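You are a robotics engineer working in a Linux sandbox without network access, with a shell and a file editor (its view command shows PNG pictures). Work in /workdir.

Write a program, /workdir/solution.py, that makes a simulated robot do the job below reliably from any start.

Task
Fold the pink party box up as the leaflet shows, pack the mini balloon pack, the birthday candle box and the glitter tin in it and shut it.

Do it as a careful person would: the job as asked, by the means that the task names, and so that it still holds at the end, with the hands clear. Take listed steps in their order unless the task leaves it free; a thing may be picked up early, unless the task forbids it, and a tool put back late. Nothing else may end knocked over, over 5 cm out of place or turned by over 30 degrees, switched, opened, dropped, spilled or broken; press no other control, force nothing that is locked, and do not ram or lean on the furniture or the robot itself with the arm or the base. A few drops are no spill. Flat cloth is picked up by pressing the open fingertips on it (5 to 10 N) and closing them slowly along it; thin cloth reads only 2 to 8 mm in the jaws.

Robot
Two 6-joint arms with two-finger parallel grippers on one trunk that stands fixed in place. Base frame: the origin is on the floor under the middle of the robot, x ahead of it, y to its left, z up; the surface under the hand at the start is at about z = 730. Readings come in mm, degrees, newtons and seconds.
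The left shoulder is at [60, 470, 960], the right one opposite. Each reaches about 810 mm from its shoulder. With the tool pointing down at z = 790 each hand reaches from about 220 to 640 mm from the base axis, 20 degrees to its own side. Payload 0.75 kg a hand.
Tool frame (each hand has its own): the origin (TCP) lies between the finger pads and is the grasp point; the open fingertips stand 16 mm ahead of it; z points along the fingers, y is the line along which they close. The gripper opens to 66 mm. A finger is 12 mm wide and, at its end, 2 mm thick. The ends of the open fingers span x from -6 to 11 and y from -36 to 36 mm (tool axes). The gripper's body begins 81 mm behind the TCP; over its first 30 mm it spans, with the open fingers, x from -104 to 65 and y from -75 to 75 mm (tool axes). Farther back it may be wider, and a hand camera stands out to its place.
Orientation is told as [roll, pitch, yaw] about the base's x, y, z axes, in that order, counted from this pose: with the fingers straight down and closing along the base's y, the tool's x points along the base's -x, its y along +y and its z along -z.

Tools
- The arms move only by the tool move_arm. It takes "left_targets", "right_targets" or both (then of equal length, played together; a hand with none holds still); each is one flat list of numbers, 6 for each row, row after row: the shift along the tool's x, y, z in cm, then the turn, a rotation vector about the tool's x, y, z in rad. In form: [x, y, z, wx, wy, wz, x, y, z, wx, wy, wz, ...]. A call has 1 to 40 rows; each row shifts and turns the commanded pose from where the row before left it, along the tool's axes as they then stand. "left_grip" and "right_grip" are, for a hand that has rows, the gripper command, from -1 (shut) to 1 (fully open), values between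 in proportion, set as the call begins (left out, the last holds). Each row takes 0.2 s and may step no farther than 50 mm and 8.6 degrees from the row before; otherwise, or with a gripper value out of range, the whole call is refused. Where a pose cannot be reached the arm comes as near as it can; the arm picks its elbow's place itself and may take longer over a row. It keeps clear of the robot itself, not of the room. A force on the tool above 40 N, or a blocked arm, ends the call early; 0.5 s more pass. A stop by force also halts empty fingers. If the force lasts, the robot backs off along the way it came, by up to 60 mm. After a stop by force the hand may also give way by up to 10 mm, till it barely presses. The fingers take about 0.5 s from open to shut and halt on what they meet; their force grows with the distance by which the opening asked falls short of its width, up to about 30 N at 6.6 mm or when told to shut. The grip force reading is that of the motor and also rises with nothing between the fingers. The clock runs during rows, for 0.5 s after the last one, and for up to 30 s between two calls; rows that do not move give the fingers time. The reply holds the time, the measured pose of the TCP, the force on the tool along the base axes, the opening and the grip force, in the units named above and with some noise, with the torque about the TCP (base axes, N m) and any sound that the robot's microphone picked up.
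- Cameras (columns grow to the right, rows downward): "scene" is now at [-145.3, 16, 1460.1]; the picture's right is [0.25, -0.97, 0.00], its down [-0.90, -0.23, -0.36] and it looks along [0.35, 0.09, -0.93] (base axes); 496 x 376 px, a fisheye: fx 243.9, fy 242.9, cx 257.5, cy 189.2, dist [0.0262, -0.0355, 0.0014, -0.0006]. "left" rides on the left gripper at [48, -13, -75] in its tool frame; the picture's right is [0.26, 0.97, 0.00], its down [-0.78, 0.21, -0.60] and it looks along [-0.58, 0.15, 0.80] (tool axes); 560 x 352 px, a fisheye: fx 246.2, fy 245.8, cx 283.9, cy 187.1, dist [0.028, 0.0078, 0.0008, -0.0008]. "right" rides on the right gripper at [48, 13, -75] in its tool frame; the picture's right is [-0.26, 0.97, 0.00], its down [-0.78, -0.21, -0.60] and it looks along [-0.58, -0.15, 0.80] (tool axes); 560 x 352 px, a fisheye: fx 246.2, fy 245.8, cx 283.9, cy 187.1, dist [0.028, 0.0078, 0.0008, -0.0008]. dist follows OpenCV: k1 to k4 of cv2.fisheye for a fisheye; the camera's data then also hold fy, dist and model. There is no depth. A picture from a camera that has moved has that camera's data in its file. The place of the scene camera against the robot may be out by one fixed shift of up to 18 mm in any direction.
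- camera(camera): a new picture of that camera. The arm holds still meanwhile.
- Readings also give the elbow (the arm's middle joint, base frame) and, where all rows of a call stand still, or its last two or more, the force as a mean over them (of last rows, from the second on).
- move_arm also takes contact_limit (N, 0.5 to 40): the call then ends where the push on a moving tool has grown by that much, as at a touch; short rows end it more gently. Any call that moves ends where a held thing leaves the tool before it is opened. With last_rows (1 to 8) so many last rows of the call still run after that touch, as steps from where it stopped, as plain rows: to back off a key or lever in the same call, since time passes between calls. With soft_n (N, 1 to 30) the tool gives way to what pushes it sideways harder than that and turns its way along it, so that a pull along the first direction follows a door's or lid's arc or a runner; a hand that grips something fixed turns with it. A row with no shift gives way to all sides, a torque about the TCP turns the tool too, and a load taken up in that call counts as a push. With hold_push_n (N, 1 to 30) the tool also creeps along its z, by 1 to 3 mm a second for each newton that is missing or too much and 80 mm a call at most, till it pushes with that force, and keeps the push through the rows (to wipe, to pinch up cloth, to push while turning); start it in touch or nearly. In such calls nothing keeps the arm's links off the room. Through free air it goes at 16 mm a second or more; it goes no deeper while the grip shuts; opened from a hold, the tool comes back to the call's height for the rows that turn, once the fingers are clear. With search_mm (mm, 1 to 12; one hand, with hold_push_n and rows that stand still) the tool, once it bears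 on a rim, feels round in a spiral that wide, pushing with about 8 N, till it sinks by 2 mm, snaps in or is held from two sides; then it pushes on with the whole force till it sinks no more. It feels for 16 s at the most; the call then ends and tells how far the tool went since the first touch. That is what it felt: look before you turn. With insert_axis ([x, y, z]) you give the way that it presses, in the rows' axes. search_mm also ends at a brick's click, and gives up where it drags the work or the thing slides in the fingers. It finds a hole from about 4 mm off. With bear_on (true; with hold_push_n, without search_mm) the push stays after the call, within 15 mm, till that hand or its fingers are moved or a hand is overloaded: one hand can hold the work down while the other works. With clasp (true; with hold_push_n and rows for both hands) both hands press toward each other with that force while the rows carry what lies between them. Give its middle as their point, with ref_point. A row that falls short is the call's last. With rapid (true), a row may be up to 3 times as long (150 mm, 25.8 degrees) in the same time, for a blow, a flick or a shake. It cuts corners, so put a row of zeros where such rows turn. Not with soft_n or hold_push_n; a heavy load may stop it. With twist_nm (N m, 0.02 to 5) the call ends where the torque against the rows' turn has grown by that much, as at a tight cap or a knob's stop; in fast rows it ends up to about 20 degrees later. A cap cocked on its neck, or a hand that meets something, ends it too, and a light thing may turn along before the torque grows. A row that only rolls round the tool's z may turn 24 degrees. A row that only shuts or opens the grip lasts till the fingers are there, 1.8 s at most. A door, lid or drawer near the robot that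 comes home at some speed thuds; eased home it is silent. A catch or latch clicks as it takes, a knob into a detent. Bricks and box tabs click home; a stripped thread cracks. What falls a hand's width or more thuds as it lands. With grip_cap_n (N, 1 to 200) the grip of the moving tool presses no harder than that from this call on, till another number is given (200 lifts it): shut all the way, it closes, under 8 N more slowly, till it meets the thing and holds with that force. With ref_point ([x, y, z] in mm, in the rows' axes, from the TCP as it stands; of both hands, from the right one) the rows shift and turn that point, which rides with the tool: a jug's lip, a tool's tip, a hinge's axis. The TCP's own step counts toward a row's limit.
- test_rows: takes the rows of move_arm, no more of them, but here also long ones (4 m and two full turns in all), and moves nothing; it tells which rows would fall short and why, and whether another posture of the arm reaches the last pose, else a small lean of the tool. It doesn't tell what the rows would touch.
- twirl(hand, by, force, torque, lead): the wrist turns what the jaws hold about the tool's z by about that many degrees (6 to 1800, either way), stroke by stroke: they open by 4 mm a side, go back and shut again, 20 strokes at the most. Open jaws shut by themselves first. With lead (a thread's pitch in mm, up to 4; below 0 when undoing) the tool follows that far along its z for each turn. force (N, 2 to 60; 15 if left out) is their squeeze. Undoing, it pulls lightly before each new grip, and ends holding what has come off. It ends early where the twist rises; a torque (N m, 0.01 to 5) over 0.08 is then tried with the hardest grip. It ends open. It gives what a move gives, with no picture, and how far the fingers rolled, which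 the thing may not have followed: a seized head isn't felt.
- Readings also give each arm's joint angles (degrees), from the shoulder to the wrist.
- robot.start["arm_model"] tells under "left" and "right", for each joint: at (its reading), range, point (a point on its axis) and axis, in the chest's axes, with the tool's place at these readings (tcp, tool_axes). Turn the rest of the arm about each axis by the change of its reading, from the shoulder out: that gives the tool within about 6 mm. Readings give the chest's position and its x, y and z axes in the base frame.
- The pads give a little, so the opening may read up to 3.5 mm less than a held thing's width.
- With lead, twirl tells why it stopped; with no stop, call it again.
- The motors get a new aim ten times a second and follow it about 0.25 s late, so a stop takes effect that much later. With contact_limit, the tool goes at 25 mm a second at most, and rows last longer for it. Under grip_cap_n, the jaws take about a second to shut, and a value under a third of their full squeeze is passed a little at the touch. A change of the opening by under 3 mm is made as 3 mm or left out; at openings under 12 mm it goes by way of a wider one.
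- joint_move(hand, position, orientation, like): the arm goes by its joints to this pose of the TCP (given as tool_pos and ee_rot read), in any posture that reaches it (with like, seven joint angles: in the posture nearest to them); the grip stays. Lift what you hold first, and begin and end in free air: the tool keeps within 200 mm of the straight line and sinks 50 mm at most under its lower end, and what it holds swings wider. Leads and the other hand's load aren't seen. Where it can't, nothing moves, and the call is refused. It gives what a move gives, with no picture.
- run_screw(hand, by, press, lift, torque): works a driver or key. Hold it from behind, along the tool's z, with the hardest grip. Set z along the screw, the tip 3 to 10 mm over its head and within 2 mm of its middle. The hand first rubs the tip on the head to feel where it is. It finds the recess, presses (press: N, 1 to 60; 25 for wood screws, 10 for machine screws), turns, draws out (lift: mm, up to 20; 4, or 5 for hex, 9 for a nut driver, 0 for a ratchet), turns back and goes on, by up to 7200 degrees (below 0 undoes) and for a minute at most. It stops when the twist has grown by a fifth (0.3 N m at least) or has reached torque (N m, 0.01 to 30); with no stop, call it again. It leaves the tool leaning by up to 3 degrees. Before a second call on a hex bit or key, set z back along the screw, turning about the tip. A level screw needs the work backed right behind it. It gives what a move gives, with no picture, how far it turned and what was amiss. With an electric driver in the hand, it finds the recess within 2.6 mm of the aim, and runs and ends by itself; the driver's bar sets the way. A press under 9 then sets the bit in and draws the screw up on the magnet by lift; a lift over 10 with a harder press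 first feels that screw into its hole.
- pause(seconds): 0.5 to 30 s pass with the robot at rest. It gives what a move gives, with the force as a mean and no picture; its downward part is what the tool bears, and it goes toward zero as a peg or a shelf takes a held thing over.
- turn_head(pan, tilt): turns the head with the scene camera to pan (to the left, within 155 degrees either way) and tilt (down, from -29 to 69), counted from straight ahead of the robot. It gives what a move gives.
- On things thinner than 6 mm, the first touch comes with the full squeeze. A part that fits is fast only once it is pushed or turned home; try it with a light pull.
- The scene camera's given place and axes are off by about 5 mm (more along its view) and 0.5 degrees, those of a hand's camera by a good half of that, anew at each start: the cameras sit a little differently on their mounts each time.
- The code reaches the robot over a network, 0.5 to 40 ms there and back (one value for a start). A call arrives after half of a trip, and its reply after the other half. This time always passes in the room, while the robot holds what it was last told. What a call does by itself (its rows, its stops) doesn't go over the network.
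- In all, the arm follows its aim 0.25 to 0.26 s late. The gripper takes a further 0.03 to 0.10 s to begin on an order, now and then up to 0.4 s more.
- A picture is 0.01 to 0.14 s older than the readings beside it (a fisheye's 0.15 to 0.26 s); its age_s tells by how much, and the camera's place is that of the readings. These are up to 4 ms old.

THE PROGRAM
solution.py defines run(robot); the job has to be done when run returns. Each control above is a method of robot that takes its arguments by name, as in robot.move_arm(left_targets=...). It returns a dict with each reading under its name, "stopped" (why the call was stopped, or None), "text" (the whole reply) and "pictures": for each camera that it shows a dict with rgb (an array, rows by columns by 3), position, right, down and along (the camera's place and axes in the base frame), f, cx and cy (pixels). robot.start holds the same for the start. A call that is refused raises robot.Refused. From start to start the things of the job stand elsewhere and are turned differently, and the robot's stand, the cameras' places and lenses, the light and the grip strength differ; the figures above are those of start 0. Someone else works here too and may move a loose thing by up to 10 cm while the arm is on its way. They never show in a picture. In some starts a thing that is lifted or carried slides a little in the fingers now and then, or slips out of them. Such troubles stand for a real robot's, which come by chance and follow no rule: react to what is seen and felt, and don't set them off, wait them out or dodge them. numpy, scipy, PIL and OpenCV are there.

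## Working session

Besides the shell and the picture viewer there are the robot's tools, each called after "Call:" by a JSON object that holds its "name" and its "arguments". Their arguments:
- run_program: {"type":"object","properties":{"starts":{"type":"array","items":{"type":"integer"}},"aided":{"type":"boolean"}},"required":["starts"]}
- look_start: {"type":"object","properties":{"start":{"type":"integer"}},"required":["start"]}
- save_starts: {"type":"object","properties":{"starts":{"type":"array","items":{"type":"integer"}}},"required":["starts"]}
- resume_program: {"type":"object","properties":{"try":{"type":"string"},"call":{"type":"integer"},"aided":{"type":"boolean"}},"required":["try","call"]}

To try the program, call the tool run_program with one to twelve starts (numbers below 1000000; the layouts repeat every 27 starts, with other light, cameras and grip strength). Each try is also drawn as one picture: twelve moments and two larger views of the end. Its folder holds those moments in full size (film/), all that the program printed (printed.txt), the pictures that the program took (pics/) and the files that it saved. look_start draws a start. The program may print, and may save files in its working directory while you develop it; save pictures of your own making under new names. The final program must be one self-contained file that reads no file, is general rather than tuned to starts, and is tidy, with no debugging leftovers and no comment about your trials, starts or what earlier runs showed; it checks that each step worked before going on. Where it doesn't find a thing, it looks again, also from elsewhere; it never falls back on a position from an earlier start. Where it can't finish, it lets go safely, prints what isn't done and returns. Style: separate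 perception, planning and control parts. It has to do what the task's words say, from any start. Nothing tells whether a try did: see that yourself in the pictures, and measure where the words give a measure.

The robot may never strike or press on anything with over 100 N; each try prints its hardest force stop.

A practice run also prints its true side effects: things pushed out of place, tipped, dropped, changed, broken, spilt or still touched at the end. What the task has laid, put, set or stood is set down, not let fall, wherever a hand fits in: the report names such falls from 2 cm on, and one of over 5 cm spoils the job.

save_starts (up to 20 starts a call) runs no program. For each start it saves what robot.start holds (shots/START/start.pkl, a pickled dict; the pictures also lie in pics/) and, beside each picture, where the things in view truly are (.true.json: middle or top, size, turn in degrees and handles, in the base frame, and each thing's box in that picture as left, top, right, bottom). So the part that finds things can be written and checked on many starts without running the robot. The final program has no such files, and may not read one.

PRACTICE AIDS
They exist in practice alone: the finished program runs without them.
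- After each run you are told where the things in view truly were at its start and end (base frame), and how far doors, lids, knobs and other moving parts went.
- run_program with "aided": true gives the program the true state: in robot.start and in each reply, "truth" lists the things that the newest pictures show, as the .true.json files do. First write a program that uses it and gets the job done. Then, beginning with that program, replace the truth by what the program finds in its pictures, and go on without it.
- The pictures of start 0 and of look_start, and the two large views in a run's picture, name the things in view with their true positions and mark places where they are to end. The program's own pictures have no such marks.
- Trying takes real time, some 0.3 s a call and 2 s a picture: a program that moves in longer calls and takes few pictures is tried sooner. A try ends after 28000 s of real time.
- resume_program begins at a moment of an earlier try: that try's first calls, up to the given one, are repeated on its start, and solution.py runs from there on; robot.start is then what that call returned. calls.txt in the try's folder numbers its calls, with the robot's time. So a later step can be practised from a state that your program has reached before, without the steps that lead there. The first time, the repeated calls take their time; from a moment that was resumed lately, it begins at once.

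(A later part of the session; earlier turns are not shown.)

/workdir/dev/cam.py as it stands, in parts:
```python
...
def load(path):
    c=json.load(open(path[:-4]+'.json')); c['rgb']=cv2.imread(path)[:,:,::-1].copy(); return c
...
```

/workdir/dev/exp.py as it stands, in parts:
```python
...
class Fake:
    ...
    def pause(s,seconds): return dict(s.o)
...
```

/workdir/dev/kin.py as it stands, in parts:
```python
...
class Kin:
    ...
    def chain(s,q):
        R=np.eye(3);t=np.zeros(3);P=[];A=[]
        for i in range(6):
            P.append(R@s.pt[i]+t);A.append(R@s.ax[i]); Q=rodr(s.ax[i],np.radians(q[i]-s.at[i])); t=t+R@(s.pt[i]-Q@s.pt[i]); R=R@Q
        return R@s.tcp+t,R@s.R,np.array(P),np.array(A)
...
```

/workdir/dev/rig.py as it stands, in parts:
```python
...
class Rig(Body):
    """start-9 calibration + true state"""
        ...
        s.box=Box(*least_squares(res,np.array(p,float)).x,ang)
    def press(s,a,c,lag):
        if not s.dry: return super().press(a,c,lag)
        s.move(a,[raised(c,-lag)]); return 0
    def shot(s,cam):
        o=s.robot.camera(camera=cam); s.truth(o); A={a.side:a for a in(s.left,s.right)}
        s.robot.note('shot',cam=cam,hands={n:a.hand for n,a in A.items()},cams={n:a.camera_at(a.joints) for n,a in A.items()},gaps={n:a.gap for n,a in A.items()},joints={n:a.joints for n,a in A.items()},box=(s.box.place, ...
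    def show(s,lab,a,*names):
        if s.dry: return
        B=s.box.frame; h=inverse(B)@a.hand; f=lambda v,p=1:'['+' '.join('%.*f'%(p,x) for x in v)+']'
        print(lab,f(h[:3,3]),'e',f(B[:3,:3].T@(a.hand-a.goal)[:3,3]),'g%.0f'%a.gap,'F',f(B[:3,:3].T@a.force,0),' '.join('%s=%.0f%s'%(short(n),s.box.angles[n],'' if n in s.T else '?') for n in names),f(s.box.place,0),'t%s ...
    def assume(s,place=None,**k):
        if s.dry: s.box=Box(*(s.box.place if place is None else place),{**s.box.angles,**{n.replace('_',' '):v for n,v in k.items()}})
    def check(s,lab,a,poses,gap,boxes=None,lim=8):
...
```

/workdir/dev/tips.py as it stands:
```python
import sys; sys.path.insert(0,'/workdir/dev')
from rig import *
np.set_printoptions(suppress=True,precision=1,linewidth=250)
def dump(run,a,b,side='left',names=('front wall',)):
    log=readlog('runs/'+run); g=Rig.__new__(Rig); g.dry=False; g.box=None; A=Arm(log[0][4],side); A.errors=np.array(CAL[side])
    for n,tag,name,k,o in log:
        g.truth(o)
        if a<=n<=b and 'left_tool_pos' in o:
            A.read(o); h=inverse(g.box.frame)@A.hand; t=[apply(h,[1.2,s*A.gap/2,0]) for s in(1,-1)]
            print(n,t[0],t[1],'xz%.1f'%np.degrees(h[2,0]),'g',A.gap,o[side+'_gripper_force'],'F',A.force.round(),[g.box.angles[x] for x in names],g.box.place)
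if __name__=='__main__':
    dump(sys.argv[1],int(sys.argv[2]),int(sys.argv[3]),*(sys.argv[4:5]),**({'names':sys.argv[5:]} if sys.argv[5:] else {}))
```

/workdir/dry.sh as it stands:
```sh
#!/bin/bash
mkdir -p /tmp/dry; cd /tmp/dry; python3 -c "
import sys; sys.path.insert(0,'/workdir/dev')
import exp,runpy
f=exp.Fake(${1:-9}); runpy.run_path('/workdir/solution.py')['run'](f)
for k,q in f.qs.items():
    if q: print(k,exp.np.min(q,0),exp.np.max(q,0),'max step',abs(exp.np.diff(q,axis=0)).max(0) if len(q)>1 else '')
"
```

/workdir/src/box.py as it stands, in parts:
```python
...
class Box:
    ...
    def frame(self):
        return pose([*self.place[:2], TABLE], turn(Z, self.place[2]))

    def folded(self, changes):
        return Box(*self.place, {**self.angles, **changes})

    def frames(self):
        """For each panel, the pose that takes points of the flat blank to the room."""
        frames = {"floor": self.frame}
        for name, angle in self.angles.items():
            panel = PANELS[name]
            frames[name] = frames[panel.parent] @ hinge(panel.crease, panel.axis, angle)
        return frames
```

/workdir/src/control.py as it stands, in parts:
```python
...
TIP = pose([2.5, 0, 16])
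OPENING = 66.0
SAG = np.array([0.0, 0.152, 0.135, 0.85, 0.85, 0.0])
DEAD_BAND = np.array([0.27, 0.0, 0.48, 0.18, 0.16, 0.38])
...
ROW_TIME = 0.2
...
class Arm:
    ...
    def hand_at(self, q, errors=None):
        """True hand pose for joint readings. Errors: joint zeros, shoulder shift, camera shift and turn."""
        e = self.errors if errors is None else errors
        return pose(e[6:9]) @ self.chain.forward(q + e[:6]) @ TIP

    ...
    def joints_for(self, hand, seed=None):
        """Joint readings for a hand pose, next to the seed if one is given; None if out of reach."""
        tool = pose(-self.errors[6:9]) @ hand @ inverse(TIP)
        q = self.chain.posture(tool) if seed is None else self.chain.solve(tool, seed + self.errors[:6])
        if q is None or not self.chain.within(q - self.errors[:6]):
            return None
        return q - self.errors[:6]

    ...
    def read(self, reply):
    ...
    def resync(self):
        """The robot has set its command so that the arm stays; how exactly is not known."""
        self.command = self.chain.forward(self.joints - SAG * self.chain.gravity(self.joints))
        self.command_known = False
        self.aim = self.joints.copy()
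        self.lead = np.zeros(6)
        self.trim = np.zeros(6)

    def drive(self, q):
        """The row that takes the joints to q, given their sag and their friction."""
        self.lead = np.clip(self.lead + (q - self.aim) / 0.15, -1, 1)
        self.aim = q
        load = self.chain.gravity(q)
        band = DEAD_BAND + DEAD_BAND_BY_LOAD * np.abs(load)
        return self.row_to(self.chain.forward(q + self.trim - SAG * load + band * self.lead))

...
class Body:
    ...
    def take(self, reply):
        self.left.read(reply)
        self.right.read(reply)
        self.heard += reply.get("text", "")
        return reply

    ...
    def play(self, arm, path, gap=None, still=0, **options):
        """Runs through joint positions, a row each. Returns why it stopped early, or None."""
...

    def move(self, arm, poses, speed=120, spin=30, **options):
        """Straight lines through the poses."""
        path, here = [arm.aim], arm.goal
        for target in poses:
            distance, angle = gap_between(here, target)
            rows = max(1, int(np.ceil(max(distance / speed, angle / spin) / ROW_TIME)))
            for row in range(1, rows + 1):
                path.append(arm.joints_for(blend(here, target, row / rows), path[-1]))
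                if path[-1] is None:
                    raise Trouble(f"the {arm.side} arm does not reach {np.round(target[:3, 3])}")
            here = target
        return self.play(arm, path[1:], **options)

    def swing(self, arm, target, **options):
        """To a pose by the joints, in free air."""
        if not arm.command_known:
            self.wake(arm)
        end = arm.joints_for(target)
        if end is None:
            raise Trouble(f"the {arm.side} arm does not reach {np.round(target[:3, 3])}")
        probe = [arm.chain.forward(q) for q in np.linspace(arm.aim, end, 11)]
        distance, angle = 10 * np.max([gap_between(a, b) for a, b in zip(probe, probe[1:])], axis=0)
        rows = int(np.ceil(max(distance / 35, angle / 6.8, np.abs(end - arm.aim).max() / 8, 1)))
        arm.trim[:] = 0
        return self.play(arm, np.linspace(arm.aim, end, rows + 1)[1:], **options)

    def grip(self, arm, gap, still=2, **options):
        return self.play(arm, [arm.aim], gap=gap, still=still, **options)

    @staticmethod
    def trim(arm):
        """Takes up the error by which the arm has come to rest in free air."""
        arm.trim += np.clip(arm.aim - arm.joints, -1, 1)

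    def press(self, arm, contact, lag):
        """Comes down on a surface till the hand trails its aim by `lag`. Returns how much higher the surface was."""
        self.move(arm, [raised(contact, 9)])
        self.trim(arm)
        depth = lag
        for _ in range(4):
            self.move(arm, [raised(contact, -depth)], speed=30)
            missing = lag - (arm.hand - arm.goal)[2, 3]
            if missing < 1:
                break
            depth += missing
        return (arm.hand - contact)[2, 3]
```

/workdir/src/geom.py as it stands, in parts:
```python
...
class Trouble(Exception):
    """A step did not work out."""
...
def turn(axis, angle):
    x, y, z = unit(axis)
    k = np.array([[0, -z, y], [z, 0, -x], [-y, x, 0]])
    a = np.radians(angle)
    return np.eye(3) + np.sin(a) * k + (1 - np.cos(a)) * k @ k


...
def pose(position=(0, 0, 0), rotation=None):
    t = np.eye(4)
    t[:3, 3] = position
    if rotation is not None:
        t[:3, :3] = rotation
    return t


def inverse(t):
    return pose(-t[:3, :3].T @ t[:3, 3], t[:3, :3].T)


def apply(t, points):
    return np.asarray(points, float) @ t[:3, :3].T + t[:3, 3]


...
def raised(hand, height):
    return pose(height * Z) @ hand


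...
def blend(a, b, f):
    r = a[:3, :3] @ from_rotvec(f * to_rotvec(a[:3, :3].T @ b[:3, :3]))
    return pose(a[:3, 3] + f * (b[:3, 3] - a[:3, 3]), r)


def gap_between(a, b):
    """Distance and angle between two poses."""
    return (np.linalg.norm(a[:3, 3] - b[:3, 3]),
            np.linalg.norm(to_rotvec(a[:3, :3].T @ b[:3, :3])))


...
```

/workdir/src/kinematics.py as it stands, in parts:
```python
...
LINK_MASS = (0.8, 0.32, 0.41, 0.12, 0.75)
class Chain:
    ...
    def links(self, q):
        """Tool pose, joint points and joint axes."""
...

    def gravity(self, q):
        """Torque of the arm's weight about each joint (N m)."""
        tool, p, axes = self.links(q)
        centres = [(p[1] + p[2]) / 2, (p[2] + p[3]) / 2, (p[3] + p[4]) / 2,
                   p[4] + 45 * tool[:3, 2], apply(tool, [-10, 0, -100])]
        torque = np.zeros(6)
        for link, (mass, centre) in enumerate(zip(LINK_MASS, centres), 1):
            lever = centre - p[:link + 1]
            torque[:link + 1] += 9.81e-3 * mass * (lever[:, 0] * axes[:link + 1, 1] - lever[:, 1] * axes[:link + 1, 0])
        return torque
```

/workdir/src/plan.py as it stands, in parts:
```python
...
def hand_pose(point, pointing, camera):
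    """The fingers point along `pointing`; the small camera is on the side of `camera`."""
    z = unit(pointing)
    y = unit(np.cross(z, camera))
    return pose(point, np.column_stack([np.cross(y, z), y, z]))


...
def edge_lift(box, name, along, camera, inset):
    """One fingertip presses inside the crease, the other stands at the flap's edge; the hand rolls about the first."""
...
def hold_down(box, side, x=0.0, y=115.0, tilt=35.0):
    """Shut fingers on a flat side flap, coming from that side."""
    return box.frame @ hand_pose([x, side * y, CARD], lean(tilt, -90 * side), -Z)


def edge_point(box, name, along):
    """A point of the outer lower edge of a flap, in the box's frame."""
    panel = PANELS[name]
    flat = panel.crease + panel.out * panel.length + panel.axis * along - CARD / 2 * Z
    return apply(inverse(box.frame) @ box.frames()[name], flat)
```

View /workdir/start0/pics/000_scene.png

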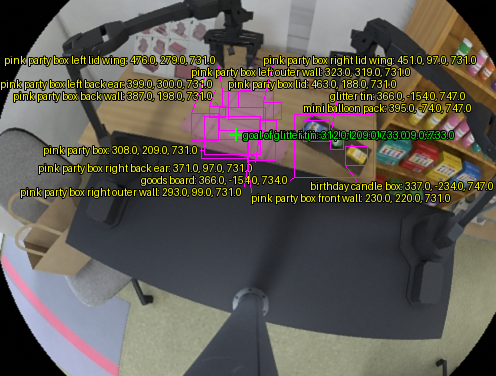

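```bash
cd /workdir
cat > dev/prims.py <<'E'
from rig import *
def lift(g,a,name,along,camera,top=50,cap=7,lag=4,r1=-2.0,v=True):
    P=PANELS[name]; Lg=P.length; B=g.box.frame; out=B[:3,:3]@P.out; edge=P.crease+P.out*Lg+P.axis*along-1.5*Z
    def byB(roll,d,h): return B@pose(edge+d*P.out+h*Z,turn(P.axis,roll))@hand_pose(-P.out*32.7,-Z,camera)
    at=edge_lift(g.box,name,along,camera,65.3-Lg)
    g.check('lift '+name,a,[byB(-7,7,0),at(top,0,62)],66)
    g.swing(a,byB(-7,7,60),gap=66,grip_cap_n=200); z=g.press(a,byB(-7,7,0),1.5)
    if v: g.show('down z%.1f'%z,a)
    d=-4
    for i in range(3):
        g.move(a,[byB(-7,d,z-1)],speed=30); e=(a.hand-byB(-7,0,0))[:3,3]@out
        if v: g.show('slid %.1f'%e,a)
        if e<-2.5: break
        d-=e+4
    S=pose(e*out+z*Z)
    g.move(a,[S@byB(-3,0,-1),S@at(r1,-lag,65.3)],speed=20,spin=12)
    if v: g.show('land',a)
    g.move(a,[S@at(r1,-lag,64.3)],gap=0,grip_cap_n=cap,still=3)
    if v: g.show('pinch',a)
    g.move(a,[S@at(r,-lag,64-r/12) for r in np.linspace(0,top,int(top/6)+2)[1:]],spin=40); g.show('roll',a,name)
    g.move(a,[S@at(top,4,64-top/12)]); g.move(a,[at(top,15,60),at(10,75,60)],gap=66,grip_cap_n=200); g.assume(**{name:top-12}); g.show('off',a,name)
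    if g.box.angles[name]<8: raise Trouble('lift failed')
def along_flap(b,name,along,r,camera):
    P=PANELS[name]; return b.frames()[name]@hand_pose(P.crease+P.out*r+P.axis*along,-P.out,camera)
def pinch_fold(g,a,name,along,camera,final,tgt=None,r=30):
    b=g.box; t0=b.angles[name]; t1=max(t0+20,58); at=lambda t,r=r,b=b: along_flap(b.folded({name:t}),name,along,r,camera)
    g.check('pf',a,[at(t1,70),at(t1)],56); g.check('pf',a,[at(t1),at(final)],3,[b.folded({name:t1}),b.folded({name:final})])
    g.swing(a,raised(at(t1,70),15),gap=56); g.move(a,[at(t1,70),at(t1)]); g.show('by',a,name)
    g.grip(a,0,grip_cap_n=200); g.show('pinch',a,name)
    g.move(a,[raised(at(t),-1) for t in np.linspace(t1,final,8)[1:]],spin=35); g.show('over',a,name)
    g.move(a,[at(t) for t in np.linspace(final,90,4)[1:]],spin=35)
    if tgt is not None:
        b=Box(*tgt,b.angles); g.move(a,[raised(at(90,r,b),1)],speed=60,spin=20); g.show('towed',a,name)
    g.grip(a,26); g.move(a,[at(90,100,b)]); g.assume(b.place,**{name:88}); g.show('off',a,name)
def sweep(g,a,name,along,camera,states,gap,preload=4,names=(),n=4):
    out=PANELS[name].out; P=[]
    e=edge_point(g.box,name,along)[2]-5
    def at(p): return g.box.frame@hand_pose(p-out*gap/2,-Z,camera)
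    p0=edge_point(g.box,name,along)-e*Z
    for b in states: P.append(at(edge_point(b,name,along)-e*Z-preload*out))
    g.check('sweep '+name,a,P,gap,states)
    g.swing(a,at(p0+8*out+70*Z),gap=gap); g.move(a,[at(p0+8*out+6*Z)]); g.trim(a); g.move(a,[at(p0+8*out)]); g.show('by',a,*names)
    for i in range(0,len(P),n): g.move(a,P[i:i+n],speed=70); g.show('sw',a,*names)
    return P[-1]
def hold(g,a,H):
    g.check('hold',a,[H],0); g.swing(a,raised(H,120),gap=0); z=g.press(a,raised(H,3),4); g.show('hold%.1f'%z,a)
def shift(g,a,v,**k): g.move(a,[pose(g.box.frame[:3,:3]@np.array(v,float))@a.goal],**k)
def drag(g,a,v):
    H=g.box.frame@hand_pose([40,0,3],-Z,-Y); g.swing(a,raised(H,50),gap=66); g.press(a,H,2.5)
    g.move(a,[pose(np.r_[v,0])@a.goal],speed=50); g.move(a,[raised(a.hand,50)]); g.assume(g.box.place+np.r_[v,0]); g.show('drag',a)
E
cat > solution.py <<'E'
import sys; sys.path.insert(0,'/workdir/dev')
from prims import *
def run(robot):
    g=Rig(robot); L,R=g.left,g.right; g.shot('scene')
    drag(g,L,[22,0])
    lift(g,L,'front wall',30,-Y)
    pinch_fold(g,L,'front wall',30,-Y,107,(310,228,0))
    lift(g,L,'tuck flap',-25,Y,top=35)
    hold(g,R,hold_down(g.box,RIGHT)); g.shot('scene')
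    t0=g.box.angles['tuck flap']; N=['back wall','lid','tuck flap']
    P=sweep(g,L,'tuck flap',0,Y,[g.box.folded({'back wall':t,'lid':min(10,t*.5),'tuck flap':t0+min(4,t*.2)}) for t in np.linspace(0,104,24)],40,names=N)
    shift(g,L,[60,0,40]); shift(g,L,[0,0,50]); g.shot('scene'); g.show('off',L,*N)
E
./dry.sh
```

```text
lift front wall f-/floor:-18 f+/table:-0 f-/table:-0 f-/fw:6 f+/fw:7 | arms 319 | q [ 28.  22.  87. -13.  20. 104.] [ 46.  49. 132.  20.  89. 144.]
pf rail/platform:-8 | arms 331 | q [  58.   10.  142.  -91.   25. -144.] [  62.   19.  144.  -74.   27. -130.]
pf f-/fw:-0 f+/fw:-0 rail/platform:3 | arms 311 | q [  33.   19.  108.  -91.   25. -130.] [ 58.  30. 142.  11.  55. 111.]Traceback (most recent call last):
  File "<string>", line 4, in <module>
    f=exp.Fake(9); runpy.run_path('/workdir/solution.py')['run'](f)
                   ~~~~~~~~~~~~~~~~~~~~~~~~~~~~~~~~~~~~~~~~~~~~~^^^
  File "/workdir/solution.py", line 7, in run
    pinch_fold(g,L,'front wall',30,-Y,107,(310,228,0))
    ~~~~~~~~~~^^^^^^^^^^^^^^^^^^^^^^^^^^^^^^^^^^^^^^^^
  File "/workdir/dev/prims.py", line 30, in pinch_fold
    g.move(a,[raised(at(t),-1) for t in np.linspace(t1,final,8)[1:]],spin=35); g.show('over',a,name)
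    ~~~~~~^^^^^^^^^^^^^^^^^^^^^^^^^^^^^^^^^^^^^^^^^^^^^^^^^^^^^^^^^^^^^^^^^^^
  File "/workdir/src/control.py", line 135, in move
    raise Trouble(f"the {arm.side} arm does not reach {np.round(target[:3, 3])}")
geom.Trouble: the left arm does not reach [320. 252. 759.]
```

```bash
cd /workdir && python3 - <<'E'
s=open('dev/prims.py').read()
s=s.replace("tgt=None,r=30):","tgt=None,r=34):").replace("t1=max(t0+20,58)","t1=max(t0+25,65)")
s=s.replace("""    g.check('pf',a,[at(t1,70),at(t1)],56);""","""    pre=pose(12*b.frame[:3,:3]@PANELS[name].out)@at(t1)
    g.check('pf',a,[raised(pre,20),pre,at(t1)],66);""")
s=s.replace("g.swing(a,raised(at(t1,70),15),gap=56); g.move(a,[at(t1,70),at(t1)])","g.swing(a,raised(pre,45),gap=66); g.move(a,[pre,at(t1)])")
open('dev/prims.py','w').write(s)
s=open('solution.py').read()
s=s.replace("30,-Y","30,Y").replace("[22,0]","[28,0]")
open('solution.py','w').write(s)
E
./dry.sh
```

```text
lift front wall f+/floor:-18 f-/table:-0 f+/table:-0 f+/fw:6 f-/fw:7 | arms 286 | q [ 28.  22.  85. -12.  21. -75.] [ 46.  50. 130.  21.  90. -37.]
pf rail/platform:6 f-/fw:8 | arms 271 | q [ 53.  12. 138. -67.  20.  13.] [ 55.  17. 139. -57.  22.  24.]
pf f+/fw:-0 f-/fw:-0 | arms 271 | q [ 33.  17. 106. -66.  20. -68.] [ 53.  30. 138.  11.  57.  21.]
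lift tuck flap f-/lid:-18 f+/table:-0 f-/table:1 f+/tf:7 | arms 315 | q [ 23.  36.  63. -73.  18. -71.] [ 33.  55. 108.   4.  67.   7.]
hold f+/row:-16 f-/row:-16 f+/table:-0 f-/table:-0 | arms 141 | q [ 61.  56.  69.  34.  29. -59.] [ 61.  56.  69.  34.  29. -59.]
sweep tuck flap f+/tf:-14 f-/tf:1 f-/lid:2 f+/table:5 f-/table:5 | arms 81 | q [ 27.  -3.  69.   1.  58. -66.] [ 54.  51. 123.   1.  66. -39.]
left [ 23.2  -3.8  61.4 -75.8  17.6 -75.4] [ 55.3  55.5 139.5  20.7  91.7 122.4] max step [ 3.8  5.4  9.2 26.6 11.4 27.5]
right [ 51.3  13.8  67.2   0.   29.3 -59.1] [61.8 57.  73.2 34.7 94.3 51. ] max step [0.9 2.5 1.9 1.9 3.3 6.1]
```

Call:
{"name": "run_program", "arguments": {"starts": [9], "aided": true}}

```text
start 9: the program crashed; ended at 32 s after 18 calls; force stops 2, the hardest at 40 N; side effects: none; picture: runs/022_start9/film.png
truly, at the start (base frame, mm): pink party box middle [358.0, 220.0, 731.0], turned -92.0 degrees; mini balloon pack middle [347.0, -141.0, 747.0], turned 90.0 degrees; pink party box inside top [362.0, 220.0, 733.0], turned -92.0 degrees; birthday candle box middle [517.0, -151.0, 747.0], turned 83.0 degrees; glitter tin middle [432.0, -146.0, 747.0], turned 86.0 degrees; pink party box back wall middle [437.0, 218.0, 731.0], turned to -0.0 degrees (shut 90.0, open 0.0); pink party box right back ear middle [433.0, 116.0, 731.0], turned to 0.0 degrees (shut 90.0, open 0.0); pink party box front wall middle [280.0, 222.0, 731.0], turned to 0.0 degrees (shut 90.0, open 0.0); pink party box right outer wall middle [355.0, 109.0, 731.0], turned to -0.0 degrees (shut 90.0, open 0.0); pink party box left back ear middle [439.0, 320.0, 731.0], turned to 0.0 degrees (shut 90.0, open 0.0); pink party box left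 outer wall middle [362.0, 331.0, 731.0], turned to -0.0 degrees (shut 90.0, open 0.0); pink party box lid middle [515.0, 215.0, 731.0], turned to -0.0 degrees (shut 90.0, open 0.0); pink party box right wall top middle [354.0, 78.0, 731.0], turned to -0.0 degrees (shut 90.0, open 0.0); pink party box right front ear middle [278.0, 120.0, 731.0], turned to -0.0 degrees (shut 90.0, open 0.0); pink party box left wall top middle [362.0, 362.0, 731.0], turned to -0.0 degrees (shut 90.0, open 0.0); pink party box right lid wing middle [513.0, 124.0, 731.0], turned to 0.0 degrees (shut 90.0, open 0.0)
truly, at the end (base frame, mm): pink party box middle [380.0, 215.0, 732.0], turned -92.0 degrees; mini balloon pack middle [347.0, -141.0, 747.0], turned 90.0 degrees; pink party box inside top [384.0, 215.0, 733.0], turned -92.0 degrees; birthday candle box middle [517.0, -151.0, 747.0], turned 83.0 degrees; glitter tin middle [432.0, -146.0, 747.0], turned 86.0 degrees; pink party box front wall middle [301.0, 218.0, 733.0], turned to 3.1 degrees (shut 90.0, open 0.0); pink party box left front ear middle [306.0, 320.0, 733.0], turned to 0.0 degrees (shut 90.0, open 0.0); pink party box left outer wall middle [384.0, 326.0, 732.0], turned to 0.0 degrees (shut 90.0, open 0.0); pink party box right front ear middle [299.0, 116.0, 733.0], turned to 0.0 degrees (shut 90.0, open 0.0); pink party box left wall top middle [385.0, 357.0, 732.0], turned to -0.0 degrees (shut 90.0, open 0.0); pink party box back wall middle [459.0, 212.0, 732.0], turned to -0.0 degrees (shut 90.0, open 0.0); pink party box right outer wall middle [376.0, 104.0, 732.0], turned to 0.1 degrees (shut 90.0, open 0.0); pink party box left inner wall middle [386.0, 387.0, 732.0], turned to -0.0 degrees (shut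 90.0, open 0.0); pink party box left back ear middle [461.0, 315.0, 732.0], turned to 0.1 degrees (shut 90.0, open 0.0); pink party box right wall top middle [375.0, 73.0, 732.0], turned to -0.0 degrees (shut 90.0, open 0.0); pink party box right back ear middle [454.0, 110.0, 732.0], turned to 0.1 degrees (shut 90.0, open 0.0)
truly, parts that move: pink party box back wall turns from 90 (shut) to 0 (open) degrees: -0 at the start, -0 to 0.1 on the way, -0 at the end; pink party box right back ear turns from 90 (shut) to 0 (open) degrees: 0 at the start, 0 to 0.1 on the way, 0.1 at the end; pink party box front wall turns from 90 (shut) to 0 (open) degrees: 0 at the start, 0 to 3.1 on the way, 3.1 at the end; pink party box right outer wall turns from 90 (shut) to 0 (open) degrees: -0 at the start, -0 to 0.1 on the way, 0.1 at the end; pink party box left back ear turns from 90 (shut) to 0 (open) degrees: 0 at the start, 0 to 0.1 on the way, 0.1 at the end; pink party box left outer wall turns from 90 (shut) to 0 (open) degrees: -0 at the start, -0 to -0 on the way, 0 at the end; pink party box lid turns from 90 (shut) to 0 (open) degrees: -0 at the start, -0 to 0.1 on the way, 0 at the end; pink party box right wall top turns from 90 (shut) to 0 (open) degrees: -0 at the start, -0 to -0 on the way, -0 at the end
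drag [44.3 1.3 55.3] e [0.2 -0.8 1.8] g66 F [-0 3 -5]  [382 216 -2] t0
down z0.7 [-83.5 30.9 4.7] e [-1.8 0.8 2.2] g66 F [-5 5 17]  [382 216 -2] t0
slid 8.1 [-82.9 30.5 4.2] e [-12.1 0.4 0.5] g66 F [-20 9 22]  [382 216 -2] t0
STOP stopped in row 3 (left hand): the force on the tool passed its limit at 40 N (the readings are from after the 
slid 8.4 [-83.2 29.6 3.8] e [0.0 0.0 0.0] g66 F [3 -4 4]  [382 216 -2] t0
STOP stopped in row 6 (left hand): the force on the tool passed its limit at 40 N (the readings are from after the 
slid 8.2 [-83.0 29.2 3.3] e [0.0 0.0 0.0] g66 F [2 -3 3]  [382 216 -2] t0
land [-83.0 30.6 2.0] e [-0.2 0.5 3.5] g66 F [-10 7 18]  [382 216 -2] t0
pinch [-78.0 30.7 2.0] e [3.9 -0.1 3.4] g56 F [-3 2 13]  [381 215 -2] t0
roll [-68.3 32.0 22.9] e [-0.6 1.2 0.3] g35 F [-8 3 4] fw=3 [380 215 -2] t0
off [-70.1 31.7 81.2] e [-0.4 0.9 -2.0] g66 F [10 -5 -4] fw=3 [380 215 -2] t0
Traceback (most recent call last):
  File "solution.py", line 6, in run
    lift(g,L,'front wall',30,Y)
    ~~~~^^^^^^^^^^^^^^^^^^^^^^^
  File "/workdir/dev/prims.py", line 22, in lift
    if g.box.angles[name]<8: raise Trouble('lift failed')
                             ^^^^^^^^^^^^^^^^^^^^^^^^^^^^
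geom.Trouble: lift failed
```

```bash
cd /workdir && python3 dev/tips.py 022_start9 10 18 | cut -c1-110
cat > solution.py <<'E'
import sys; sys.path.insert(0,'/workdir/dev')
from prims import *
def tips(g,a):
    h=inverse(g.box.frame)@a.hand; t=sorted([apply(h,[1.2,s*a.gap/2,0]) for s in(1,-1)],key=lambda p:p[0])
    return 'B%.1f/%.1f A%.1f/%.1f'%(t[0][0]+107.3,t[0][2],t[1][0]+51.5,t[1][2])
def run(robot):
    g=Rig(robot); a=L=g.left; g.shot('scene'); n='front wall'
    for along,inset,r1,cap,lag in [(30,6,-1.6,6,4),(30,6,-1.6,10,4),(30,6,-1.6,4,4),(30,6,-1.0,7,5.5),(0,9,-1.6,7,4.5),(0,9,-1.6,12,5.5)]:
        at=edge_lift(g.box,n,along,Y,inset); out=g.box.frame[:3,:3]@PANELS[n].out; off=0
        g.swing(a,at(r1,30,66),gap=66,grip_cap_n=200)
        for i in range(3):
            z=g.press(a,pose(off*out)@at(r1,0,66),lag); e=0 if g.dry else(a.hand-at(r1,0,66))[:3,3]@out
            if abs(e)<(2 if along else 4): break
            off-=e*.7; g.move(a,[raised(a.goal,20)])
        print('##',along,r1,cap,lag,'i',i,tips(g,a),'F%.0f'%a.force[2]); S=pose(off*out); W=inset+(55.8 if along else 47.3)-e
        g.move(a,[S@at(r1,z-lag,W)],gap=0,grip_cap_n=cap,still=3); g0=a.gap
        for i in range(3):
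            g.grip(a,0,still=0)
            if abs(a.gap-g0)<.3: break
            g0=a.gap
        print(' pinch',i,tips(g,a),'F%.0f'%a.force[2])
        g.move(a,[S@at(r,z-lag,W) for r in(4,10)],spin=40); s=''
        print(' roll',tips(g,a),'F%.0f'%a.force[2],end=' ')
        for i in range(6):
            s+=' %.1f/%.1f'%(g.box.angles[n],a.gap); g.take(g.robot.pause(seconds=.5))
        print(s)
        g.move(a,[at(10,15,W)],gap=66,grip_cap_n=200)
E
./dry.sh | tail -3
```

```text
10 [-50.8  31.8   8.7] [-116.3   32.3    0.8] xz0.2 g 66.0 0.0 F [-5.  6. 17.] [0.1] [381.5 215.5  -2.2]
11 [-50.   31.    7.6] [-115.7   32.5    0.9] xz1.1 g 66.0 0.1 F [-19.  10.  22.] [0.1] [381.5 215.5  -2.2]
12 [-50.3  29.5   6.6] [-116.    32.1    1.2] xz1.9 g 66.0 0.1 F [ 3. -4.  4.] [0.1] [381.5 215.5  -2.2]
13 [-50.1  28.4   5.7] [-115.8   32.3    1. ] xz2.3 g 66.0 0.1 F [ 2. -3.  3.] [0.1] [381.5 215.5  -2.2]
14 [-50.   31.6   3.3] [-116.    32.     0.7] xz-0.0 g 66.0 0.1 F [-10.   8.  18.] [0.1] [381.5 215.5  -2.2]
15 [-49.9  31.9   3.2] [-106.2   31.8    0.7] xz-0.3 g 56.4 8.4 F [-3.  2. 13.] [0.1] [381.2 215.   -2.1]
16 [-57.   33.3   9.5] [-79.6  33.2  36.3] xz0.1 g 35.1 0.0 F [-8.  4.  4.] [3.1] [379.8 215.   -2.1]
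17 [-61.7  33.2  21. ] [-76.5  33.2  38.8] xz0.1 g 23.1 0.0 F [ 9. -6. -7.] [3.1] [379.8 215.   -2.1]
18 [-37.7  33.   75.4] [-102.4   32.9   87. ] xz0.1 g 65.7 0.1 F [10. -5. -4.] [3.1] [379.8 215.   -2.1]
 pinch 0 B38.7/-5.1 A-17.1/-5.1 F-0
 roll B38.6/0.4 A-17.2/0.4 F-0  0.0/0.0 0.0/0.0 0.0/0.0 0.0/0.0 0.0/0.0 0.0/0.0
left [ 38.2  13.5  87.1  -2.4  23.1 -62.5] [ 50.   29.2 131.5  11.   80.6  37.9] max step [3.5 4.6 4.6 8.2 7.3 9.6]
```

Call:
{"name": "run_program", "arguments": {"starts": [9], "aided": true}}

```text
start 9: the program ran to its end; ended at 93 s after 94 calls; force stops 1, the hardest at 40 N; side effects: none; picture: runs/023_start9/film.png
truly, at the start (base frame, mm): pink party box middle [358.0, 220.0, 731.0], turned -92.0 degrees; mini balloon pack middle [347.0, -141.0, 747.0], turned 90.0 degrees; pink party box inside top [362.0, 220.0, 733.0], turned -92.0 degrees; birthday candle box middle [517.0, -151.0, 747.0], turned 83.0 degrees; glitter tin middle [432.0, -146.0, 747.0], turned 86.0 degrees; pink party box back wall middle [437.0, 218.0, 731.0], turned to -0.0 degrees (shut 90.0, open 0.0); pink party box right back ear middle [433.0, 116.0, 731.0], turned to 0.0 degrees (shut 90.0, open 0.0); pink party box front wall middle [280.0, 222.0, 731.0], turned to 0.0 degrees (shut 90.0, open 0.0); pink party box right outer wall middle [355.0, 109.0, 731.0], turned to -0.0 degrees (shut 90.0, open 0.0); pink party box left back ear middle [439.0, 320.0, 731.0], turned to 0.0 degrees (shut 90.0, open 0.0); pink party box left outer wall middle [362.0, 331.0, 731.0], turned to -0.0 degrees (shut 90.0, open 0.0); pink party box lid middle [515.0, 215.0, 731.0], turned to -0.0 degrees (shut 90.0, open 0.0); pink party box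 right wall top middle [354.0, 78.0, 731.0], turned to -0.0 degrees (shut 90.0, open 0.0); pink party box right front ear middle [278.0, 120.0, 731.0], turned to -0.0 degrees (shut 90.0, open 0.0); pink party box left wall top middle [362.0, 362.0, 731.0], turned to -0.0 degrees (shut 90.0, open 0.0); pink party box right lid wing middle [513.0, 124.0, 731.0], turned to 0.0 degrees (shut 90.0, open 0.0)
truly, at the end (base frame, mm): pink party box middle [398.0, 195.0, 732.0], turned -94.0 degrees; mini balloon pack middle [347.0, -141.0, 747.0], turned 90.0 degrees; pink party box inside top [402.0, 194.0, 733.0], turned -94.0 degrees; birthday candle box middle [517.0, -151.0, 747.0], turned 83.0 degrees; glitter tin middle [432.0, -146.0, 747.0], turned 86.0 degrees; pink party box front wall middle [319.0, 200.0, 732.0], turned to 0.4 degrees (shut 90.0, open 0.0); pink party box right front ear middle [314.0, 98.0, 732.0], turned to 0.4 degrees (shut 90.0, open 0.0); pink party box left front ear middle [327.0, 302.0, 732.0], turned to 0.5 degrees (shut 90.0, open 0.0); pink party box right outer wall middle [391.0, 84.0, 732.0], turned to 0.3 degrees (shut 90.0, open 0.0); pink party box left outer wall middle [405.0, 305.0, 732.0], turned to 0.4 degrees (shut 90.0, open 0.0); pink party box back wall middle [477.0, 190.0, 732.0], turned to -0.0 degrees (shut 90.0, open 0.0); pink party box right wall top middle [389.0, 53.0, 732.0], turned to -0.1 degrees (shut 90.0, open 0.0); pink party box left wall top middle [407.0, 336.0, 732.0], turned to 0.0 degrees (shut 90.0, open 0.0); pink party box right back ear middle [469.0, 88.0, 732.0], turned to 0.3 degrees (shut 90.0, open 0.0); pink party box left back ear middle [482.0, 292.0, 732.0], turned to 0.4 degrees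 (shut 90.0, open 0.0); pink party box right inner wall middle [387.0, 23.0, 732.0], turned to -0.1 degrees (shut 90.0, open 0.0)
truly, parts that move: pink party box back wall turns from 90 (shut) to 0 (open) degrees: -0 at the start, -0.1 to 0.1 on the way, -0 at the end; pink party box right back ear turns from 90 (shut) to 0 (open) degrees: 0 at the start, 0 to 0.3 on the way, 0.3 at the end; pink party box front wall turns from 90 (shut) to 0 (open) degrees: 0 at the start, -0.5 to 14.5 on the way, 0.4 at the end; pink party box right outer wall turns from 90 (shut) to 0 (open) degrees: -0 at the start, -0 to 0.4 on the way, 0.3 at the end; pink party box left back ear turns from 90 (shut) to 0 (open) degrees: 0 at the start, 0 to 0.4 on the way, 0.4 at the end; pink party box left outer wall turns from 90 (shut) to 0 (open) degrees: -0 at the start, -0 to 0.4 on the way, 0.4 at the end; pink party box lid turns from 90 (shut) to 0 (open) degrees: -0 at the start, -0 to -0 on the way, -0 at the end; pink party box right wall top turns from 90 (shut) to 0 (open) degrees: -0 at the start, -0.1 to -0 on the way, -0.1 at the end
## 30 -1.6 6 4 i 0 B-6.1/1.7 A3.1/3.2 F26
 pinch 0 B0.6/1.8 A2.3/3.5 F17
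 roll B3.4/12.9 A1.7/3.7 F10  0.0/54.9 0.1/40.8 0.1/25.8 0.1/10.8 0.1/0.0 0.1/0.0
## 30 -1.6 10 4 i 2 B-6.4/1.7 A3.2/3.4 F22
 pinch 0 B1.1/1.7 A3.1/3.4 F19
 roll B2.1/13.5 A3.0/3.8 F12  12.5/57.6 12.6/57.6 12.6/57.6 12.6/57.6 12.6/57.6 12.6/57.6
## 30 -1.6 4 4 i 2 B-8.3/15.6 A1.9/17.3 F-6
 pinch 0 B0.7/1.8 A3.7/3.6 F16
 roll B2.5/13.2 A3.6/3.8 F11  0.0/57.6 0.1/42.3 0.1/27.9 0.1/12.9 0.1/0.0 0.1/0.0
## 30 -1.0 7 5.5 i 0 B-6.0/2.5 A3.0/3.3 F26
 pinch 0 B0.6/2.4 A2.7/3.2 F23
 roll B14.0/11.4 A2.5/3.8 F11  0.1/45.0 0.1/30.6 0.1/16.2 0.1/0.0 0.1/0.0 0.1/0.0
## 0 -1.6 7 4.5 i 0 B-0.5/1.1 A8.8/3.1 F23
 pinch 0 B10.1/2.0 A9.2/3.5 F21
 roll B11.1/12.4 A8.8/3.4 F19  14.0/54.3 14.4/54.3 14.5/54.3 14.5/54.3 14.5/54.3 14.5/54.3
STOP stopped in row 1 (left hand): the force on the tool passed its limit at 40 N (the readings are from after the 
## 0 -1.6 12 5.5 i 0 B-3.3/1.7 A6.0/3.4 F22
 pinch 0 B9.6/2.0 A3.3/3.5 F14
 roll B10.9/12.0 A3.3/3.7 F12  13.4/48.9 13.5/48.6 13.5/48.6 13.5/48.6 13.5/48.6 13.5/48.6
```

```bash
cd /workdir && python3 dev/tips.py 023_start9 3 9 | cut -c1-110; python3 dev/tips.py 023_start9 14 28 | cut -c1-110
```

```text
3 [-45.8  31.9  30.5] [-111.7   31.8   28.5] xz-0.1 g 66.0 0.2 F [ 1. -1.  4.] [0.0] [358.3 220.1  -1.7]
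4 [-47.1  32.7  10.5] [-113.1   32.7    8.8] xz0.0 g 66.0 0.0 F [ 2. -0.  3.] [0.0] [358.3 220.1  -1.7]
5 [-48.4  34.2   3.2] [-113.4   34.3    1.7] xz0.4 g 65.1 0.1 F [-9.  9. 26.] [0.1] [358.9 219.4  -1.6]
6 [-49.   34.1   3.5] [-106.6   34.1    1.8] xz0.1 g 57.6 6.9 F [-10.   8.  18.] [0.1] [361.3 217.   -1.7]
7 [-49.2  34.2   3.5] [-106.7   34.3    1.8] xz0.1 g 57.6 6.3 F [-10.   7.  17.] [0.1] [361.6 216.9  -1.6]
8 [-49.8  34.    3.7] [-103.9   34.    12.9] xz-0.1 g 54.9 0.1 F [-6.  5. 10.] [0.0] [363.  215.6  -1.6]
9 [-52.1  34.    4.1] [-92.3  34.1  11. ] xz-0.5 g 40.8 0.7 F [-4.  4.  7.] [0.1] [360.2 215.   -1.3]
14 [-71.1  34.9   6.8] [-71.1  34.9   6.8] xz-0.2 g 0.0 8.2 F [-4.  4.  3.] [0.1] [359.  215.3  -1.2]
15 [-42.2  34.7  17.7] [-107.3   34.8   28.9] xz-0.2 g 66.0 0.1 F [ 3. -4. -6.] [0.3] [363.4 215.   -1.5]
16 [-45.9  31.6  31. ] [-111.9   31.6   29.7] xz-0.1 g 66.0 0.1 F [ 6. -5. -5.] [0.3] [363.4 215.   -1.5]
17 [-46.   33.3  11.4] [-112.    33.2    9.3] xz-0.2 g 66.0 0.1 F [2. 0. 3.] [0.3] [363.4 215.   -1.5]
18 [-48.7  34.4   3.2] [-113.8   33.9    1.8] xz0.6 g 65.1 0.2 F [-10.  11.  23.] [0.3] [363.8 214.9  -1.5]
19 [-49.6  33.9  15.9] [-115.6   34.2   15.1] xz0.6 g 66.0 0.1 F [-0. -1. -5.] [0.3] [363.7 214.6  -1.4]
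20 [-44.5  29.1  12.2] [-110.4   30.2   10.7] xz0.2 g 66.0 0.0 F [-4.  4.  4.] [0.3] [363.7 214.6  -1.4]
21 [-42.3  29.    3.3] [-108.    28.7    1.2] xz-0.3 g 65.7 0.1 F [-5.  4. 12.] [0.3] [364.2 214.6  -1.4]
22 [-42.4  30.1  19.7] [-108.4   29.6   17.6] xz-0.0 g 66.0 0.0 F [ 2. -3. -5.] [0.3] [364.2 214.6  -1.4]
23 [-46.4  32.5  12.9] [-112.3   31.3   10.9] xz-0.0 g 66.0 0.1 F [ 2. -2.  3.] [0.3] [364.2 214.6  -1.4]
24 [-48.3  33.8   3.4] [-113.7   33.     1.7] xz0.1 g 65.4 0.0 F [-4.  4. 22.] [0.3] [364.7 213.6  -1.4]
25 [-48.4  34.1   3.5] [-106.2   33.9    1.7] xz0.0 g 57.9 8.3 F [-9.  8. 19.] [0.1] [365.1 212.6  -1.6]
26 [-48.4  34.    3.4] [-106.2   33.9    1.7] xz-0.1 g 57.9 8.0 F [-9.  8. 19.] [0.1] [365.1 212.6  -1.6]
27 [-48.5  33.7   3.8] [-105.2   33.5   13.5] xz-0.2 g 57.6 8.8 F [-8.  7. 12.] [12.5] [365.2 212.4  -1.6]
28 [-48.6  33.7   3.8] [-105.3   33.5   13.5] xz-0.2 g 57.6 8.8 F [-7.  6. 12.] [12.6] [365.4 212.4  -1.5]
```

```bash
cd /workdir && python3 - <<'E'
s=open('src/kinematics.py').read()
s=s[:s.index("    def gravity(self, q):")]+'''    def load(self, q, force=(0, 0, 0), point=(0, 0, 0)):
        """Torque about each joint (N m) of the arm's weight and of a force on a point of the tool."""
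        tool, p, axes = self.links(q)
        centres = [(p[1] + p[2]) / 2, (p[2] + p[3]) / 2, (p[3] + p[4]) / 2,
                   p[4] + 45 * tool[:3, 2], apply(tool, [-10, 0, -100])]
        torque = (np.cross(apply(tool, point) - p, force) * axes).sum(1)
        for link, (mass, centre) in enumerate(zip(LINK_MASS, centres), 1):
            lever = centre - p[:link + 1]
            torque[:link + 1] += 9.81 * mass * (lever[:, 0] * axes[:link + 1, 1] - lever[:, 1] * axes[:link + 1, 0])
        return torque / 1000
'''
open('src/kinematics.py','w').write(s)
s=open('src/control.py').read()
s=s.replace("SAG = np.array([0.0, 0.152, 0.135, 0.85, 0.85, 0.0])","SAG = np.array([0.15, 0.152, 0.135, 0.85, 0.85, 0.85])")
s=s.replace("load = self.chain.gravity(q)","load = self.chain.load(q, -self.push, apply(TIP, self.push_point))").replace("chain.gravity(","chain.load(")
s=s.replace("        self.trim = np.zeros(6)\n","        self.trim = np.zeros(6)\n        self.push, self.push_point = np.zeros(3), np.zeros(3)\n")
s=s[:s.index("    @staticmethod\n    def trim(arm):")]+'''    def glide(self, arm, target, away=9 * Z, **options):
        """Comes to a pose exactly: no joint turns back on the last stretch, and the error on the way is taken up."""
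        end = arm.joints_for(target, arm.aim)
        near = None if end is None else arm.joints_for(pose(away) @ target, end)
        if near is None:
            raise Trouble(f"the {arm.side} arm does not reach {np.round(target[:3, 3])}")
        step = np.where(near < end, -1, 1) * np.maximum(np.abs(near - end), 0.4)
        stopped = self.play(arm, self.line(arm, arm.hand_at(end + 2.5 * step)) + [end + 1.7 * step, end + step], **options)
        if stopped:
            return stopped
        arm.trim += np.clip(arm.aim - arm.joints, -1, 1)
        return self.play(arm, [end + step / 2, end], **options)

    def press(self, arm, contact, force, point=(0, 0, 0)):
        """Comes down on a surface and bears on it. Returns how much higher the surface was than thought."""
        self.glide(arm, contact)
        arm.push, arm.push_point = -force * Z, np.array(point, float)
        self.play(arm, [arm.aim])
        height = (apply(arm.hand, point) - apply(contact, point))[2]
        if abs(height) > 0.7:
            self.move(arm, [raised(contact, height)])
        return height

    def let_up(self, arm, poses, **options):
        """Stops pushing and moves on."""
        arm.push = np.zeros(3)
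        return self.move(arm, poses, **options)
'''
old=s[s.index("    def move(self, arm, poses"):s.index("    def swing(")]
new='''    @staticmethod
    def line(arm, *poses, speed=120, spin=30):
        """Joint positions along straight lines through the poses."""
        path, here = [arm.aim], arm.goal
        for target in poses:
            distance, angle = gap_between(here, target)
            rows = max(1, int(np.ceil(max(distance / speed, angle / spin) / ROW_TIME)))
            for row in range(1, rows + 1):
                path.append(arm.joints_for(blend(here, target, row / rows), path[-1]))
                if path[-1] is None:
                    raise Trouble(f"the {arm.side} arm does not reach {np.round(target[:3, 3])}")
            here = target
        return path[1:]

    def move(self, arm, poses, speed=120, spin=30, **options):
        return self.play(arm, self.line(arm, *poses, speed=speed, spin=spin), **options)

'''
s=s.replace(old,new)
open('src/control.py','w').write(s)
s=open('dev/exp.py').read().replace(".gravity(",".load("); open('dev/exp.py','w').write(s)
s=open('dev/rig.py').read()
s=s.replace('''    def press(s,a,c,lag):
        if not s.dry: return super().press(a,c,lag)
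        s.move(a,[raised(c,-lag)]); return 0
''','''    def press(s,a,c,f,point=(0,0,0)):
        if not s.dry: return super().press(a,c,f,point)
        s.move(a,[c]); return 0
    def glide(s,a,t,away=9*Z,**k):
        return s.move(a,[t],**k) if s.dry else super().glide(a,t,away,**k)
''')
open('dev/rig.py','w').write(s)
s=open('dev/prims.py').read()
s=s[:s.index("def lift(")]+'''def tips(g,a,name):
    P=PANELS[name]; h=inverse(g.box.frame)@a.hand; t=sorted([apply(h,[1.2,s*a.gap/2,0])-P.crease+1.5*Z for s in(1,-1)],key=lambda p:p@P.out)
    return 'A%.1f/%.1f B%.1f/%.1f F%.0f'%(-t[0]@P.out,t[0][2],t[1]@P.out-P.length,t[1][2],a.force[2])
def lift(g,a,name,along,camera,top=50,cap=11,F=16,r1=-2.0,length=None,v=True):
    P=PANELS[name]; Lg=length or P.length; out=g.box.frame[:3,:3]@P.out; inset=(65.3-Lg)*.55
    at=edge_lift(g.box,name,along,camera,inset); H=at(r1,0,65.3); A=[1.2,-33*np.sign(H[:3,1]@out),0]
    g.check('lift '+name,a,[at(r1,.5,66),at(top,.5,62)],66)
    g.swing(a,raised(H,45),gap=66,grip_cap_n=200); z=g.press(a,H,F,A); W=inset+Lg
    if v and not g.dry: print('land z%.1f'%z,tips(g,a,name))
    g.move(a,[at(r1,z,W)],gap=0,grip_cap_n=cap,still=5); a.push_point=np.array(A)*W/66
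    if v and not g.dry: print('pinch',tips(g,a,name))
    g.move(a,[at(r,z,W-r/15) for r in np.linspace(r1,top,int(top/6)+2)[1:]],spin=40)
    if v and not g.dry: print('roll',tips(g,a,name),g.box.angles[name])
    g.let_up(a,[at(top,4,W-top/15)]); g.move(a,[at(top,15,W),at(10,75,W)],gap=66,grip_cap_n=200); g.assume(**{name:top-12}); g.show('off',a,name)
    if g.box.angles[name]<8: raise Trouble('lift failed')
'''+s[s.index("def along_flap"):]
s=s.replace("g.move(a,[at(p0+8*out+6*Z)]); g.trim(a); g.move(a,[at(p0+8*out)])","g.glide(a,at(p0+8*out))")
s=s.replace("z=g.press(a,raised(H,3),4)","z=g.press(a,raised(H,4),16)").replace("g.press(a,H,2.5)","g.press(a,H,8)").replace("g.move(a,[raised(a.hand,50)])","g.let_up(a,[raised(a.hand,50)])")
s=s.replace("def shift(g,a,v,**k): g.move(","def shift(g,a,v,**k): g.let_up(")
open('dev/prims.py','w').write(s)
E
cat > solution.py <<'E'
import sys; sys.path.insert(0,'/workdir/dev')
from prims import *
def run(robot):
    g=Rig(robot); L,R=g.left,g.right; g.shot('scene')
    drag(g,L,[28,0])
    lift(g,L,'front wall',0,Y,length=46.5)
    pinch_fold(g,L,'front wall',30,Y,107,(310,228,0))
    lift(g,L,'tuck flap',-25,Y,top=35)
    hold(g,R,hold_down(g.box,RIGHT)); g.shot('scene')
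    t0=g.box.angles['tuck flap']; N=['back wall','lid','tuck flap']
    P=sweep(g,L,'tuck flap',0,Y,[g.box.folded({'back wall':t,'lid':min(10,t*.5),'tuck flap':t0+min(4,t*.2)}) for t in np.linspace(0,104,24)],40,names=N)
    shift(g,L,[60,0,40]); shift(g,L,[0,0,50]); g.shot('scene'); g.show('off',L,*N)
E
./dry.sh | cut -c1-150
```

```text
lift front wall f+/floor:-16 f+/table:0 f-/table:1 f-/fw:3 | arms 263 | q [ 31.  26.  80.  -2.  29. -72.] [ 46.  52. 121.  23.  92. -46.]
pf rail/platform:6 f-/fw:8 | arms 271 | q [ 53.  12. 138. -67.  20.  13.] [ 55.  17. 139. -57.  22.  24.]
pf f+/fw:-0 f-/fw:-0 | arms 271 | q [ 33.  17. 106. -66.  20. -68.] [ 53.  30. 138.  11.  57.  21.]
lift tuck flap f-/lid:-12 f+/table:1 f-/table:1 f+/tf:8 | arms 318 | q [ 24.  36.  69. -70.  18. -69.] [ 32.  51. 106.   1.  59.   4.]
hold f+/row:-16 f-/row:-16 f+/table:-0 f-/table:-0 | arms 145 | q [ 61.  56.  69.  34.  29. -59.] [ 61.  56.  69.  34.  29. -59.]
sweep tuck flap f+/tf:-14 f-/tf:1 f-/lid:2 f+/table:5 f-/table:5 | arms 79 | q [ 27.  -3.  69.   1.  58. -66.] [ 54.  51. 123.   1.  66. -39.]
left [ 24.   -3.   62.5 -72.   17.5 -72.4] [ 55.3  54.3 139.5  22.9  93.4 122.4] max step [ 3.8  5.7  7.6 27.4  9.2 28.2]
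right [ 51.3  13.8  67.2   0.   29.6 -58.5] [61.8 56.3 73.2 34.2 94.3 51. ] max step [0.9 2.8 2.  2.1 3.3 6.1]
```

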